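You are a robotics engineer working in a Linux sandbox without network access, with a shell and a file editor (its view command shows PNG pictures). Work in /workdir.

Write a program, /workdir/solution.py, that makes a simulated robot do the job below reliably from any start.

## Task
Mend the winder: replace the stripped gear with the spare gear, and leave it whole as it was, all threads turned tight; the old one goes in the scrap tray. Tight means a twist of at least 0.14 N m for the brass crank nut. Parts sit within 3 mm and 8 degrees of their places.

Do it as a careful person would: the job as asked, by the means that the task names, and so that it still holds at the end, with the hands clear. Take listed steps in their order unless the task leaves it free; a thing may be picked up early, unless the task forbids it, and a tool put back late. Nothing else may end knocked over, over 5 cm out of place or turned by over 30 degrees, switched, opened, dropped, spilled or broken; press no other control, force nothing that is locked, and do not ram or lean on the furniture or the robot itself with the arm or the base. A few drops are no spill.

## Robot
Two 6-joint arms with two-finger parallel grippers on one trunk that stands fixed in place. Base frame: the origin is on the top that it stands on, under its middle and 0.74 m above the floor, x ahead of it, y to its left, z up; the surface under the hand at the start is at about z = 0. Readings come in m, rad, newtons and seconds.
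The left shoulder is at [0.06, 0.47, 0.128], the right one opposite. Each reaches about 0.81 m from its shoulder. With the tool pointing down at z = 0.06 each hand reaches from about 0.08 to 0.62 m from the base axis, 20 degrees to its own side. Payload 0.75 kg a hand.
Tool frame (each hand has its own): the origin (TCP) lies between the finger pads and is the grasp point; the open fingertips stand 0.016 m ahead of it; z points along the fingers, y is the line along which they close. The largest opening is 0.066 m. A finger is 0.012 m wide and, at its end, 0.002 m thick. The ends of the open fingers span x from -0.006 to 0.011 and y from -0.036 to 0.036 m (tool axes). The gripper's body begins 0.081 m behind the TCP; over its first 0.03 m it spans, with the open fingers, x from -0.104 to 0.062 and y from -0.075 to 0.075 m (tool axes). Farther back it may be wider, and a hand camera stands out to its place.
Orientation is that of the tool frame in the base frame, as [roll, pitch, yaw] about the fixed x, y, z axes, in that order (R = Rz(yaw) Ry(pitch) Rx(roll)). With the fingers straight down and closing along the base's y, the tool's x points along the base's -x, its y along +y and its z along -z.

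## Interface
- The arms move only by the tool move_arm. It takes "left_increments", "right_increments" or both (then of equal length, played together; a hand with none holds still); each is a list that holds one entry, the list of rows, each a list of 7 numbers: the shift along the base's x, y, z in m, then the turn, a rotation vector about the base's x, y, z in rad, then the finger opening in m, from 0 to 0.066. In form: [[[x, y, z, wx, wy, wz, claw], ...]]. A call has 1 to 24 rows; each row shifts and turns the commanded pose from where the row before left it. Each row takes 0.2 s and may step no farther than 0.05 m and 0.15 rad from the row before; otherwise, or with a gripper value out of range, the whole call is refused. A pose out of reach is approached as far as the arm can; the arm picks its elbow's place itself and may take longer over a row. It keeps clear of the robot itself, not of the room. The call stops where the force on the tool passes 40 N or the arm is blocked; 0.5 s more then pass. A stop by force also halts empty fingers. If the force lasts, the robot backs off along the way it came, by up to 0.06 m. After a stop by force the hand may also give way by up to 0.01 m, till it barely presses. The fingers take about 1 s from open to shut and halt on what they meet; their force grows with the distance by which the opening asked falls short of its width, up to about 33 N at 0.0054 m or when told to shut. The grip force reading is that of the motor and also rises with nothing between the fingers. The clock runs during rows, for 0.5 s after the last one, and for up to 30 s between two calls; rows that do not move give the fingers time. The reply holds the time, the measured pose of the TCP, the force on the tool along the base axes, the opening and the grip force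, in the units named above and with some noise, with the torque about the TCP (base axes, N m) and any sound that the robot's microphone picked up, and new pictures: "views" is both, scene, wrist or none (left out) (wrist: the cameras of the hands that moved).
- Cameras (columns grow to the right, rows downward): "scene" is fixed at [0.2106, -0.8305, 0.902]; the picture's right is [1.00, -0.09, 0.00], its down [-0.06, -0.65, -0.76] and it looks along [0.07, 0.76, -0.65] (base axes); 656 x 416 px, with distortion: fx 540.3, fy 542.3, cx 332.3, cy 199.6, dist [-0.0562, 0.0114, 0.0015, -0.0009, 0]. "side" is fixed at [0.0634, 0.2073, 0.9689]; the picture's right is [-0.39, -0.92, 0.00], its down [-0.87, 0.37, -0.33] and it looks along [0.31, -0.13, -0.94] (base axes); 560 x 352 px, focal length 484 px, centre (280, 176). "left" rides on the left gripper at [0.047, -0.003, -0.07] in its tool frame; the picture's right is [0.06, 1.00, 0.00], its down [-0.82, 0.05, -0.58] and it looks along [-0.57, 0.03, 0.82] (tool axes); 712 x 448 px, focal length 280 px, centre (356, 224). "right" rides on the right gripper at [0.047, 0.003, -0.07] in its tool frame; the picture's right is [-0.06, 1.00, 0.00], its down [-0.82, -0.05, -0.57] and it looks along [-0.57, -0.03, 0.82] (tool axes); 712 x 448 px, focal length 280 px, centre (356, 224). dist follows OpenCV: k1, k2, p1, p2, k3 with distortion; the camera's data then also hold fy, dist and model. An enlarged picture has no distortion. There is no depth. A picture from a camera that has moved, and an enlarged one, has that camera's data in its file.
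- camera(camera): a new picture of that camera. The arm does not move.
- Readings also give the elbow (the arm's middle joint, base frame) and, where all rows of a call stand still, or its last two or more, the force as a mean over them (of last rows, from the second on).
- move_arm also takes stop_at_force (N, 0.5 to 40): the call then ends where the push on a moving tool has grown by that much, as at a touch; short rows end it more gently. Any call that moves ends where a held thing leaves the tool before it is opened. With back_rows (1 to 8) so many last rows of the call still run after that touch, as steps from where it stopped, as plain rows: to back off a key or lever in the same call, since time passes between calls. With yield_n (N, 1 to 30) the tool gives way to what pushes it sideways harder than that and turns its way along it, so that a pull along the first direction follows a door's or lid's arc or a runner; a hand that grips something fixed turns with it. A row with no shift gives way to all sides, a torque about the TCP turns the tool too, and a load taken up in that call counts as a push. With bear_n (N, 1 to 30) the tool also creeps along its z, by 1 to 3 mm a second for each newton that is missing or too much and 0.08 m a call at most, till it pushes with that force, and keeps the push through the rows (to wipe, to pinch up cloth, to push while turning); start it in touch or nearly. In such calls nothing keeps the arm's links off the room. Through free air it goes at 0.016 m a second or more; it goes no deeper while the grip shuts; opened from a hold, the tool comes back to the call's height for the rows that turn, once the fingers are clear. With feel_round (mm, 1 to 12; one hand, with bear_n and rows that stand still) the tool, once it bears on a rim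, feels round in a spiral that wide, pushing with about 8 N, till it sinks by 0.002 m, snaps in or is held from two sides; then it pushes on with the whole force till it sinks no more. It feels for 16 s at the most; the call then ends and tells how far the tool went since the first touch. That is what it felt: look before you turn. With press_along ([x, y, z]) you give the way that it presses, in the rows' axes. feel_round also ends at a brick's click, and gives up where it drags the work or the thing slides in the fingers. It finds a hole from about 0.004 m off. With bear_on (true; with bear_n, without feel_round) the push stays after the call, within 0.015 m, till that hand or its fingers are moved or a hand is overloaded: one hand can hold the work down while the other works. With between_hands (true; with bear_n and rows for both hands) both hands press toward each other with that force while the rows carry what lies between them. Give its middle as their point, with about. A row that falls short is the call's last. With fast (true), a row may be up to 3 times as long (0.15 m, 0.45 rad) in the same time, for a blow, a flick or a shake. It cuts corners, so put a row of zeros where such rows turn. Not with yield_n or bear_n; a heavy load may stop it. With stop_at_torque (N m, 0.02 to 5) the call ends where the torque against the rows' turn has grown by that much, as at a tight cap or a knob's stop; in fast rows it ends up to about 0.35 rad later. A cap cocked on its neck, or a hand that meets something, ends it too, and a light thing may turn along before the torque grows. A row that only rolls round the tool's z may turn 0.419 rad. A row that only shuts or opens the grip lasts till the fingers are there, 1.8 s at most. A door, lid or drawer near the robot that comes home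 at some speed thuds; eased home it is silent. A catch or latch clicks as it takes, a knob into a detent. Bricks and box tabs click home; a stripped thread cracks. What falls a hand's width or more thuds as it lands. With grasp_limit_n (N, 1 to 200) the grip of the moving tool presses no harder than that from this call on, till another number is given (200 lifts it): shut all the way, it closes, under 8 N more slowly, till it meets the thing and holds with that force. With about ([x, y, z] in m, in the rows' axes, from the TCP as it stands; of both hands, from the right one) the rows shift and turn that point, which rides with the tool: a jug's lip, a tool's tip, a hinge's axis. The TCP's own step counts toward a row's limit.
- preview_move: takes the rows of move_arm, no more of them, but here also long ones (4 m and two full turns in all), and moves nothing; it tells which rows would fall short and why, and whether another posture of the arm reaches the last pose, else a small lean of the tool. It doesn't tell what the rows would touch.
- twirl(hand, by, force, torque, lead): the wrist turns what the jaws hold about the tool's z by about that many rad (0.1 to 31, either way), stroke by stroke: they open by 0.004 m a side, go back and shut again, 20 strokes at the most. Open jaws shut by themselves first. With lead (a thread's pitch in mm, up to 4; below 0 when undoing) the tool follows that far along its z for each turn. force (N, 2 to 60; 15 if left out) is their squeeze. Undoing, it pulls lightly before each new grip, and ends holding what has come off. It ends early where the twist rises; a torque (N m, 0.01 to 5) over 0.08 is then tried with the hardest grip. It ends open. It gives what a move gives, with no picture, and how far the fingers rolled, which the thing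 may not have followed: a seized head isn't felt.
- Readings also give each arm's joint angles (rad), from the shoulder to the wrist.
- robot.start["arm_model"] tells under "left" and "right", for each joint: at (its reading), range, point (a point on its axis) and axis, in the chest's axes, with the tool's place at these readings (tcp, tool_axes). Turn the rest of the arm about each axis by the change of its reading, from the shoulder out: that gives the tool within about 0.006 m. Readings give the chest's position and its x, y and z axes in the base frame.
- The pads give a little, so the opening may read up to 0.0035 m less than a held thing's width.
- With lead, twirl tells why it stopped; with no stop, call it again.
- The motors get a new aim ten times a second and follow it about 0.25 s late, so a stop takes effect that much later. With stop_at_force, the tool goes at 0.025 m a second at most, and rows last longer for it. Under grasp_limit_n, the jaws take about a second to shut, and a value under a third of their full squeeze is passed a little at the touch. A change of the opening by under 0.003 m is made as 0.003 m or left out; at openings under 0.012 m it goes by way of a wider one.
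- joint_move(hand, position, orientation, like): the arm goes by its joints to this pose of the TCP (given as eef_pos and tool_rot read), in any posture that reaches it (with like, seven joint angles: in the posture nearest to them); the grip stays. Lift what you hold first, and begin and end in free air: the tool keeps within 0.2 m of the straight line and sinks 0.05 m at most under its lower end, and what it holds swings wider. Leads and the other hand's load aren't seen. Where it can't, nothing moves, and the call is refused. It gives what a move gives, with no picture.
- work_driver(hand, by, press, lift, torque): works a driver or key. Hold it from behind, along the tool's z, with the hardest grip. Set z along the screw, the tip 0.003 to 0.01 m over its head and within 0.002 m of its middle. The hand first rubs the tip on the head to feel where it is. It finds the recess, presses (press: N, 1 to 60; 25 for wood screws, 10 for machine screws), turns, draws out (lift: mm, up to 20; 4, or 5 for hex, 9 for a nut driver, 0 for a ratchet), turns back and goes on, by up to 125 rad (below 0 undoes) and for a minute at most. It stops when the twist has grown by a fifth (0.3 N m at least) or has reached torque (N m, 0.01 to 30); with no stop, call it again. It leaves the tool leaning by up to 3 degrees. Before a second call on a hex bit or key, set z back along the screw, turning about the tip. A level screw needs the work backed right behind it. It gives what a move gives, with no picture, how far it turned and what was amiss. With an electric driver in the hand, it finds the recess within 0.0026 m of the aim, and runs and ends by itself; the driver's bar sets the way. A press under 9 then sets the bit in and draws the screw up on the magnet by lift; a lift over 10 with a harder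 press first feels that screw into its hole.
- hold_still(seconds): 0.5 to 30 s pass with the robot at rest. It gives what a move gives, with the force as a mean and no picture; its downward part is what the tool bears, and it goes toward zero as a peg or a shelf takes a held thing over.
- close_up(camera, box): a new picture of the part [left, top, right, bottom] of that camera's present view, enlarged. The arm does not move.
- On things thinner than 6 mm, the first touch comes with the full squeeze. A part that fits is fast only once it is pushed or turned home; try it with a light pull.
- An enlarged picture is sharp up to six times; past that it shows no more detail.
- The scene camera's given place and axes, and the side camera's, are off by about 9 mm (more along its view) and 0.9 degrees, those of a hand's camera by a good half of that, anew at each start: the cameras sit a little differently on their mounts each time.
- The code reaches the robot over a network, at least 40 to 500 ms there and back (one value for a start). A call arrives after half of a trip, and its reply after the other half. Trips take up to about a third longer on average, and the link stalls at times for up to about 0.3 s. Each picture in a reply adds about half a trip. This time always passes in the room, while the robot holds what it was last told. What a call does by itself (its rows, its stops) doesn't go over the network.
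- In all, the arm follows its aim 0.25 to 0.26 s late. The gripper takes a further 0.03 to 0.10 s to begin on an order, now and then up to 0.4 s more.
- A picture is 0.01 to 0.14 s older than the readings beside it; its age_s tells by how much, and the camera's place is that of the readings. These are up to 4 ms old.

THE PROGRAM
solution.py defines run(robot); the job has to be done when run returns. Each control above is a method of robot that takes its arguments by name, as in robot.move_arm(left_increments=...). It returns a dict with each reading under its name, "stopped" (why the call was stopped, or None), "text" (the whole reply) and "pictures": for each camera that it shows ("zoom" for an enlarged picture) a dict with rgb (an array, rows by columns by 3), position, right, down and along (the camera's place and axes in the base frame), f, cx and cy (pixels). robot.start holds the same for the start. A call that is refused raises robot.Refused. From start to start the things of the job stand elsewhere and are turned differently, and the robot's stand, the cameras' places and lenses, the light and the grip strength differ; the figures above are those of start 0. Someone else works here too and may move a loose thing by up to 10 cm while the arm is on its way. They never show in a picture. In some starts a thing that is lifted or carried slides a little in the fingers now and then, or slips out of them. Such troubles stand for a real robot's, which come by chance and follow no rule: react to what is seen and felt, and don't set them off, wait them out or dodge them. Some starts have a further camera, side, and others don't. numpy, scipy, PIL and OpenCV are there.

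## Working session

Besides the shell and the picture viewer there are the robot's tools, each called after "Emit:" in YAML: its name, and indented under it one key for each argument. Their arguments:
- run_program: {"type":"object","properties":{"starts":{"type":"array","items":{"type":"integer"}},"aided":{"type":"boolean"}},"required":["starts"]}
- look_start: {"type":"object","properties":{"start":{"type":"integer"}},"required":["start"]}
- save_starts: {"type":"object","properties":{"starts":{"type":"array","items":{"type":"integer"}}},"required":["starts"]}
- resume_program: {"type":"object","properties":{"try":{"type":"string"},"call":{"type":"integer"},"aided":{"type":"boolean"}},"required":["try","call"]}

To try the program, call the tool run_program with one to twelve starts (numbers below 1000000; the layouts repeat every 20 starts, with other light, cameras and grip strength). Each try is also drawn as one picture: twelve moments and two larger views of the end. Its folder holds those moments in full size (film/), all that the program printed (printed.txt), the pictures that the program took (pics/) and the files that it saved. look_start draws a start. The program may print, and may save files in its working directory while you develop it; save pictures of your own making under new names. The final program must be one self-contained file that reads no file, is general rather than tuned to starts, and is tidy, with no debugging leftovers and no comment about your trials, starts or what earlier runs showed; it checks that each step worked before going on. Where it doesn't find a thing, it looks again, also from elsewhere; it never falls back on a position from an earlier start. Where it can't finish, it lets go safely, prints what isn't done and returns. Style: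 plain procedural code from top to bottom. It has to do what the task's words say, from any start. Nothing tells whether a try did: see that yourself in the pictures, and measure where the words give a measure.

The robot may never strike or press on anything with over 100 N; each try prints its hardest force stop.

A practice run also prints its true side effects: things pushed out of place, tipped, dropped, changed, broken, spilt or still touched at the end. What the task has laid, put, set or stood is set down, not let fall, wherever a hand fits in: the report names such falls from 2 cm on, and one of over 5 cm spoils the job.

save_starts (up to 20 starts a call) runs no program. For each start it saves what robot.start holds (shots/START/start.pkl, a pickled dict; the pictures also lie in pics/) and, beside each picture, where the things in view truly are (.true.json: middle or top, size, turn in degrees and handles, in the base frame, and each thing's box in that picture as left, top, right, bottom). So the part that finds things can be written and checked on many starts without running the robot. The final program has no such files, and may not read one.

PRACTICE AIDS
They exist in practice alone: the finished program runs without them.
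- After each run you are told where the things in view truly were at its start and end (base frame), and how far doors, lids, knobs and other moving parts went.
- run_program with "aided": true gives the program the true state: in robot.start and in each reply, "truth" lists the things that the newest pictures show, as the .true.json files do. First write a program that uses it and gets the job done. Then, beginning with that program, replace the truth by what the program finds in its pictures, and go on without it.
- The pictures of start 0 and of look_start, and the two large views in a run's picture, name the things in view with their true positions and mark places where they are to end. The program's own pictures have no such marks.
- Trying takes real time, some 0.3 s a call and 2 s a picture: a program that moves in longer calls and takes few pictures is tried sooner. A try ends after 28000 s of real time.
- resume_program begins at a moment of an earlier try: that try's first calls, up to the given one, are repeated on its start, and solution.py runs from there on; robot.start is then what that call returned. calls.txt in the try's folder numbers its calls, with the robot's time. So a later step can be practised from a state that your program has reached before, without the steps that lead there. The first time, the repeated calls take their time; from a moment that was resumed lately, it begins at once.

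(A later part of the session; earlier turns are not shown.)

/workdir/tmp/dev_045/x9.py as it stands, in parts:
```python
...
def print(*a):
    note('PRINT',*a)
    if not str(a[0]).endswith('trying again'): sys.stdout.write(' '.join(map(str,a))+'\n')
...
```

```bash
cd /workdir; cat dev/p5_room.py; cat dev/an47.py
```

```text
from p4_parts import *
#---8<---

# ---------------------------------------------------------------- room on the bench
# The bench is a map of cells. What is not bare mat, the blue tray's floor or a known thing counts as an
# obstacle: a low one where it is small, and one that rises steeply where it is large. The map ends in walls.

CELL = 0.005
BENCH = np.stack(np.broadcast_arrays(np.arange(-0.1, 0.75, CELL)[:, None], np.arange(-0.8, 0.8, CELL), 0.0), -1)
TRAY_FLOOR = 0.005
LEVEL = 0.01
TALL = 0.27


def cells_of(points):
    """The row and the column of the cell under each point."""
    cells = np.rint((points[..., :2] - BENCH[0, 0, :2]) / CELL).astype(int)
    return tuple(np.moveaxis(np.clip(cells, 0, np.array(BENCH.shape[:2]) - 1), -1, 0))


def shadow(points):
    """The cells under the hull of these points."""
    hull = cv2.convexHull(np.column_stack(cells_of(points)[::-1]).astype(np.int32))
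    return cv2.fillConvexPoly(np.zeros(BENCH.shape[:2], np.uint8), hull, 1) > 0


def distance_from(mask):
    return cv2.distanceTransform((~mask).astype(np.uint8), cv2.DIST_L2, 5) * CELL


def heights_of(things):
    heights = np.zeros(BENCH.shape[:2])
    for item in things:
        for solid in item.solids:
            points = apply(item.T, rims(solid))
            heights = np.maximum(heights, shadow(points) * points[:, 2].max())
    return heights


def map_bench(shop, views):
    clear = np.zeros(BENCH.shape[:2], bool)
    for view in views:
        pixels = project(view, BENCH)
        clear |= inside(view, pixels) & ~behind_fingers(view, pixels) & is_mat(sample(view.soft, pixels))
    clear = distance_from(distance_from(~clear) > CELL) < 1.5 * CELL
    clear |= distance_from(heights_of(standing(shop)) > 0) < 2.5 * CELL
    clear = distance_from(distance_from(clear) > CELL) > CELL
    tray = heights_of([shop.tray]) > 0 if shop.tray.place else np.zeros_like(clear)
    large = distance_from(distance_from(clear | tray) > 0.075) < 0.075
    shop.obstacles = np.where(clear, 0, np.minimum(0.028 + 2 * distance_from(~large), TALL))
    shop.obstacles[tray] = np.where(distance_from(~tray) > 0.02, 0, 0.013)[tray]
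    shop.obstacles[-1], shop.obstacles[:, [0, -1]] = TALL, TALL
    shop.ground = tray * TRAY_FLOOR


def standing(shop, but=()):
    """The winder and those parts that are known to stand somewhere."""
    return [item for item in shop.items if item.place in ('winder', 'bench') and all(item is not b for b in but)]


def room_around(shop, but=(), also=(), lowest=0.0):
    """For each level and cell, how far off the nearest obstacle is; unknown things count from the lowest height on."""
    things = standing(shop, but) + list(also) + [shop.scrap] * (shop.scrap.place is not None)
    heights, room = np.maximum(shop.obstacles * (shop.obstacles > lowest), heights_of(things)), []
    for z in np.arange(0, 0.4, LEVEL):
        beside = np.minimum(distance_from(heights > z + 0.002), 1.0)
        room.append(np.minimum(beside, room[-1] + LEVEL) if room else beside)
    return np.array(room, np.float32)


def clearance(room, poses, points):
    """How far each point lies from an obstacle, in each pose."""
    world = apply_each(poses, points)
    return room[(np.clip(world[..., 2] / LEVEL + 0.25, 0, len(room) - 1).astype(int), *cells_of(world))]


def hand_points(opening):
    """Points on the fingers, the camera and the gripper's body, in the grip frame."""
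    points = [[x, side * y, -h] for h in (0, 0.02, 0.04, 0.06, 0.08) for x in (-0.002 - 0.36 * h, 0.008 + 0.2 * h)
              for y in {opening / 2, opening / 2 + 0.45 * h} for side in (-1, 1)]
    points += [[x, y, -0.078] for x in (0.035, 0.06) for y in (-0.02, 0, 0.02)]
    points += [[x, y, -0.097] for x in np.linspace(-0.104, 0.062, 8) for y in np.linspace(-0.075, 0.075, 7)]
    points += [[x, y, z] for x in (-0.104, 0.062) for y in (-0.075, 0, 0.075) for z in (-0.14, -0.18)]
    return np.array(points)


def collisions(room, poses, opening):
    """For each grip pose, whether the fingertips would touch something, plus whether the rest of the hand would."""
    points = hand_points(opening)
    touching, tips = clearance(room, poses, points) < 0.003, points[:, 2] > -0.03
    return np.sum([touching[:, tips].any(1), touching[:, ~tips].any(1)], 0)


def headroom(poses, points):
    """How far the points stay over the mat in each grip pose, those far up the hand keeping a margin."""
    return (apply_each(poses, points)[..., 2] + 0.1 * np.minimum(points[:, 2], 0)).min(1)


def wrist_bend(arm, poses):
    """The angle between the forearm and the fingers in each grip pose."""
    out = unit(poses[:, :3, 3] - WRIST * poses[:, :3, 2] - arm.points[1])
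    stretch = np.minimum(span(arm, poses) / (2 * LINK), 1)[:, None]
    forearm = stretch * out - np.sqrt(1 - stretch ** 2) * unit(UP - out[:, 2:] * out)
    return np.arccos(np.clip(np.sum(forearm * poses[:, :3, 2], 1), -1, 1))


def awkwardness(arm, room, poses, opening, sweep=0.0):
    """How badly each grip pose suits the arm, for nearness to obstacles and to the ends of its reach.

    The wrist of a leaning hand keeps off tall surroundings, which may be walls."""
    crowding = np.exp(-clearance(room, poses, hand_points(opening)) / 0.012)
    off_walls = room[int(TALL / LEVEL) - 1][cells_of(poses[:, :3, 3] - WRIST * poses[:, :3, 2])]
    radius = np.linalg.norm(poses[:, :2, 3] - arm.points[1][:2], axis=1)
    turned, stretch = np.abs(twist(arm, poses)) + sweep, span(arm, poses)
    excess = [20 * (turned - 2.7), 50 * (stretch - 0.565), 400 * (stretch - LONGEST), 30 * (0.22 - radius),
              20 * (np.abs(wrist_bend(arm, poses) - 1.35) - 0.65), 600 * (1 + poses[:, 2, 2]) * (0.16 - off_walls),
              3000 * (0.001 - headroom(poses, hand_points(opening)))]
    return 3 * crowding.max(1) + 0.3 * crowding.sum(1) + 0.05 * turned + np.maximum(excess, 0).sum(0)


def easiest(arm, room, poses, opening, sweep=0.0):
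    return int(np.argmin(awkwardness(arm, room, np.array(poses), opening, sweep)))


def reaches(arm, point):
    return span(arm, fingers_down(point, 0.0)) < LONGEST - 0.008


def free_spot(shop, arm, item, hold, taker=None, lie=np.eye(4)):
    """A pose in which to set the part down: on the blue tray or out of the way, or within the taker's reach.

    A part that is to lie on its side will next be taken from the opposite side."""
    room = room_around(shop, [item], [spot for name, spot in shop.reserved.items() if name != item.name and not taker])
    points = BENCH[::3, ::3].reshape(-1, 3)
    points = points + UP * shop.ground[cells_of(points)][:, None]
    points = points[(np.linalg.norm(points - arm.points[1], axis=1) < 0.6) & (room[0][cells_of(points)] > 0.02)]
    poses = np.tile([upright(yaw=yaw) for yaw in ROUND], (len(points), 1, 1))
    poses[:, :3, 3] = np.repeat(points, len(ROUND), axis=0)
    grips = poses @ lie @ inv(hold)
    margin = clearance(room, poses, apply(lie, part_points(item)) * [1, 1, 0]).min(1)
    if not np.any(margin > 0.012):
        raise Failed(f'there is no room to set the {item.name} down')
    cost = awkwardness(arm, room, grips, item.opening) + 50 * (margin <= 0.012)
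    cost += 2 * np.exp(-margin / (0.015 + 0.03 * tilt_of(lie)))
    if tilt_of(lie) > 1:
        opposite = pose(turn(np.pi * UP) @ (lie @ inv(hold))[:3, :3], apply(lie, item.stems[0].point))
        cost += awkwardness(arm, room, poses @ opposite, item.opening)
    if taker:
        cost += 60 * np.maximum(span(taker, grips) - 0.555, 0) + 2 * span(taker, grips) + span(arm, grips)
    else:
        cost += 8 * np.maximum(span(arm, grips) - 0.46, 0) - (poses[:, 2, 3] > 0)
        cost += 2 * np.linalg.norm(poses[:, :2, 3] - shop.base.T[:2, 3], axis=1)
    return poses[np.argmin(cost)] @ lie


def reserve(shop, arm, item, taker=None):
    spot = thing(item.name, item.solids)
    spot.T = free_spot(shop, arm, item, inv(fingers_down(item.grasp, item.headings[0])), taker)
    shop.reserved[item.name] = spot


def other_arm(shop, arm):
    return shop.arms[shop.arms[0] is arm]


def slipped(arm, slid, swung):
    """The held part's pose in the grip once it has slid and swung by so much between the pads."""
    return pose(turn([0, swung, 0]), UP * slid) @ arm.hold


def cross_over(shop, arm, goal):
    """Up, across and down to the goal, high enough to clear what is on the bench even if a held part swings."""
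    here, room, points = grip_pose(arm), room_around(shop), hand_points(arm.claw if arm.held is None else arm.opening)
    for swung in (-0.6, 0, 0.6) if arm.held is not None else ():
        points = np.vstack([points, apply(slipped(arm, 0.005, swung), part_points(arm.held))])
    line = line_of_poses(arm, here, goal, 0.01)
    for height in np.arange(max(here[2, 3], goal[2, 3]), 0.4, 0.01):
        line[:, 2, 3] = height
        if clearance(room, line, points).min() > 0.017 and headroom(line, points).min() > 0.008:
            break
    if height > here[2, 3] + 0.004:
        move(arm, raised(here, height - here[2, 3]), 0.02, dwell=0, relax=False, learn=False)
    if height > goal[2, 3] + 0.004:
        move(arm, line[-1], 0.035)
    move(arm, goal, 0.035 if height <= goal[2, 3] + 0.004 else 0.02)


def side_of(arm):
    return np.sign(arm.points[1][1])


def withdraw(shop, arm):
    """Take the hand up and out to its own side."""
    rest = fingers_down([0.25, 0.45 * side_of(arm), 0.25], 0.0)
    if norm(gap(rest, grip_pose(arm))[:3]) > 0.03:
        cross_over(shop, arm, rest)
    if norm(gap(rest, grip_pose(arm))[:3]) > 0.06:
        raise Mishap(f'the {arm.name} hand has not got out of the way')


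def travel(shop, arm, goal):
    """Take the hand to the goal, once the other one is out of the way."""
    withdraw(shop, other_arm(shop, arm))
    cross_over(shop, arm, goal)
"""rebuild views from a final-build run's pictures"""
from an33 import *; import json,p6_handle,sys,time
from PIL import Image
def pic(run,n,name='*'):
    f=glob.glob(f'/workdir/runs/{run}/pics/{n:03d}_{name}.png')[0]; p=json.load(open(f[:-3]+'json')); p['rgb']=np.array(Image.open(f).convert('RGB')); return p
class Replay:
    def __init__(s,run,hand,ns,phase=(0.021,0.020)):
        s.run=run; s.phase=np.array(phase); side=1 if hand=='left' else -1
        right=np.array([0.06*side,1,0]); along=np.array([-0.57,0.03*side,0.82]); R=np.column_stack([right,np.cross(along,right),along]); u,_,vt=np.linalg.svd(R)
        mount=pose(u@vt,[0.047,-0.003*side,-0.07])
        s.grip,share=fit_grip([make_view(pic(run,n),np.eye(4),0.066) for n in ns],inv(mount)@TIP); print('fingers',share)
        s.fix=np.eye(4)
    def view(s,n,opening=0.066):
        p=pic(s.run,n); v=make_view(p,given_pose(p)@s.fix,opening,s.grip); f=grid_pose(v,s.phase); v.given=given_pose(p)
        if f is not None: v.T,v.exact=f[0],True
        print(n,v.exact,mm(gap(v.T,v.given)))
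        return v
    def zoom(s,v,n):
        p=pic(s.run,n); return make_view(p,v.T@inv(v.given)@given_pose(p),v.opening,v.grip)
    def close(s,ns):
        out=[]
        for n in ns: v=s.view(n); out+=[v,s.zoom(v,n+1)]
        return out
def bare_shop():
    shop=make_things(); shop.items = [shop.base, shop.large, shop.pinion, shop.old, shop.spare, shop.cover, shop.cone, shop.crank, shop.nut]
    for item in shop.items[1:]: item.T = item.seat.copy()
    shop.nut.T, shop.spare.T = raised(shop.nut.seat, -THREAD), upright(z=TRAY_FLOOR)
    shop.obstacles, shop.ground = np.zeros((2,) + BENCH.shape[:2]); shop.reserved={}
    return shop
if __name__=='__main__':
    r=Replay("043_start75","right",[21,24,27,29,32],(0.030,0.030)); vs=[r.view(n) for n in (21,24,27,29,32)]
    shop=bare_shop(); winder=[i for i in shop.items if i is not shop.spare]
    print(find_shape(vs,winder,[],(0.3,0),0.5),mm(shop.base.T))
    v=r.view(244,0.028); g=[shop.base,shop.large,shop.pinion,shop.old,shop.cover]
    print(fit_shape([v],g,[],RESTING),mm(shop.base.T))
    around=[r.view(n) for n in (258,260,263)]
    b=shop.base.T.copy(); print(fit_shape(around,g,[],RESTING,0.012),mm(shop.base.T))
    sets=[r.close(ns) for ns in ((265,268,272),(276,279,282),(335,338,341))]
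    pickle.dump((vs,v,around,sets,b,shop.base.T),open('../tmp/r75.pkl','wb'))
```

View /workdir/runs/047_start89/film.png

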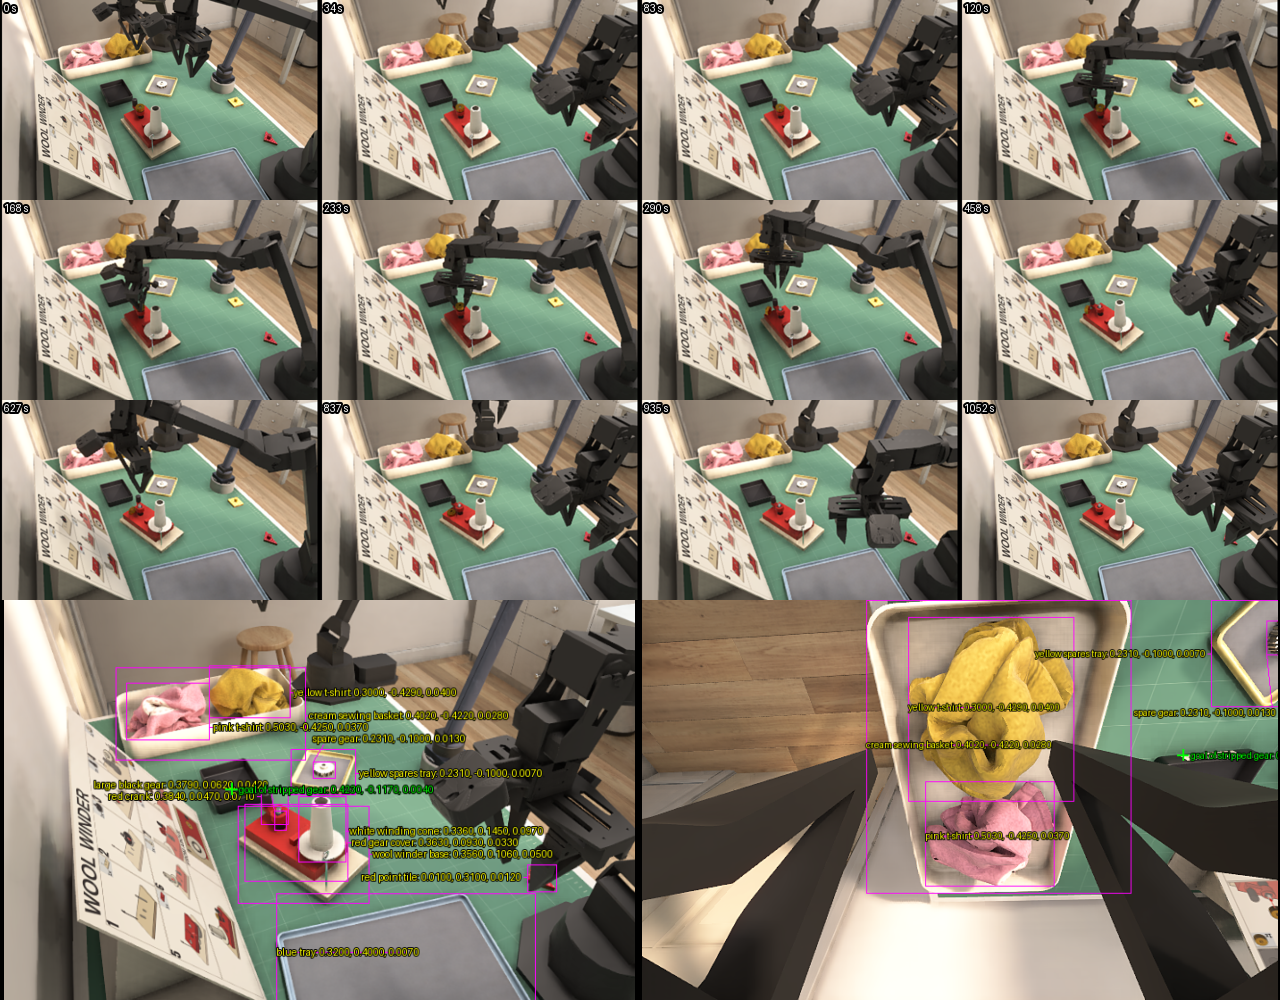

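```bash
cd /workdir; cmp solution.py runs/047_start100/solution.py && echo "identical to the tried file"; python3 -c "import ast;ast.parse(open('solution.py').read());print('parses')"; grep -nE "open\(|pickle|truth|#DEV|note\(|checkpoint|imwrite|np\.(load|save)|traceback|TODO" solution.py; echo "--- imports"; grep -nE "^(import|from) " solution.py; echo "--- longest line"; awk '{ if (length>m) m=length } END {print m}' solution.py; sed -n 1,16p solution.py
```

```text
identical to the tried file
parses
--- imports
7:import itertools
8:from types import SimpleNamespace as Record
10:import cv2
11:import numpy as np
12:from scipy.ndimage import gaussian_filter, map_coordinates
13:from scipy.spatial.transform import Rotation
--- longest line
120
"""Mend the winder: take off its nut, crank, cone and cover, swap the stripped gear for the spare, and rebuild it.

The hand cameras find their true pose from the grid on the mat. Each part is a model of blocks and drums, which is
fitted to their pictures before the part is taken, while it is held and after it has been put on the winder. A step
that goes wrong is done anew, after a search for whatever has moved or dropped.
"""
import itertools
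from types import SimpleNamespace as Record

import cv2
import numpy as np
from scipy.ndimage import gaussian_filter, map_coordinates
from scipy.spatial.transform import Rotation


class Failed(Exception):
```

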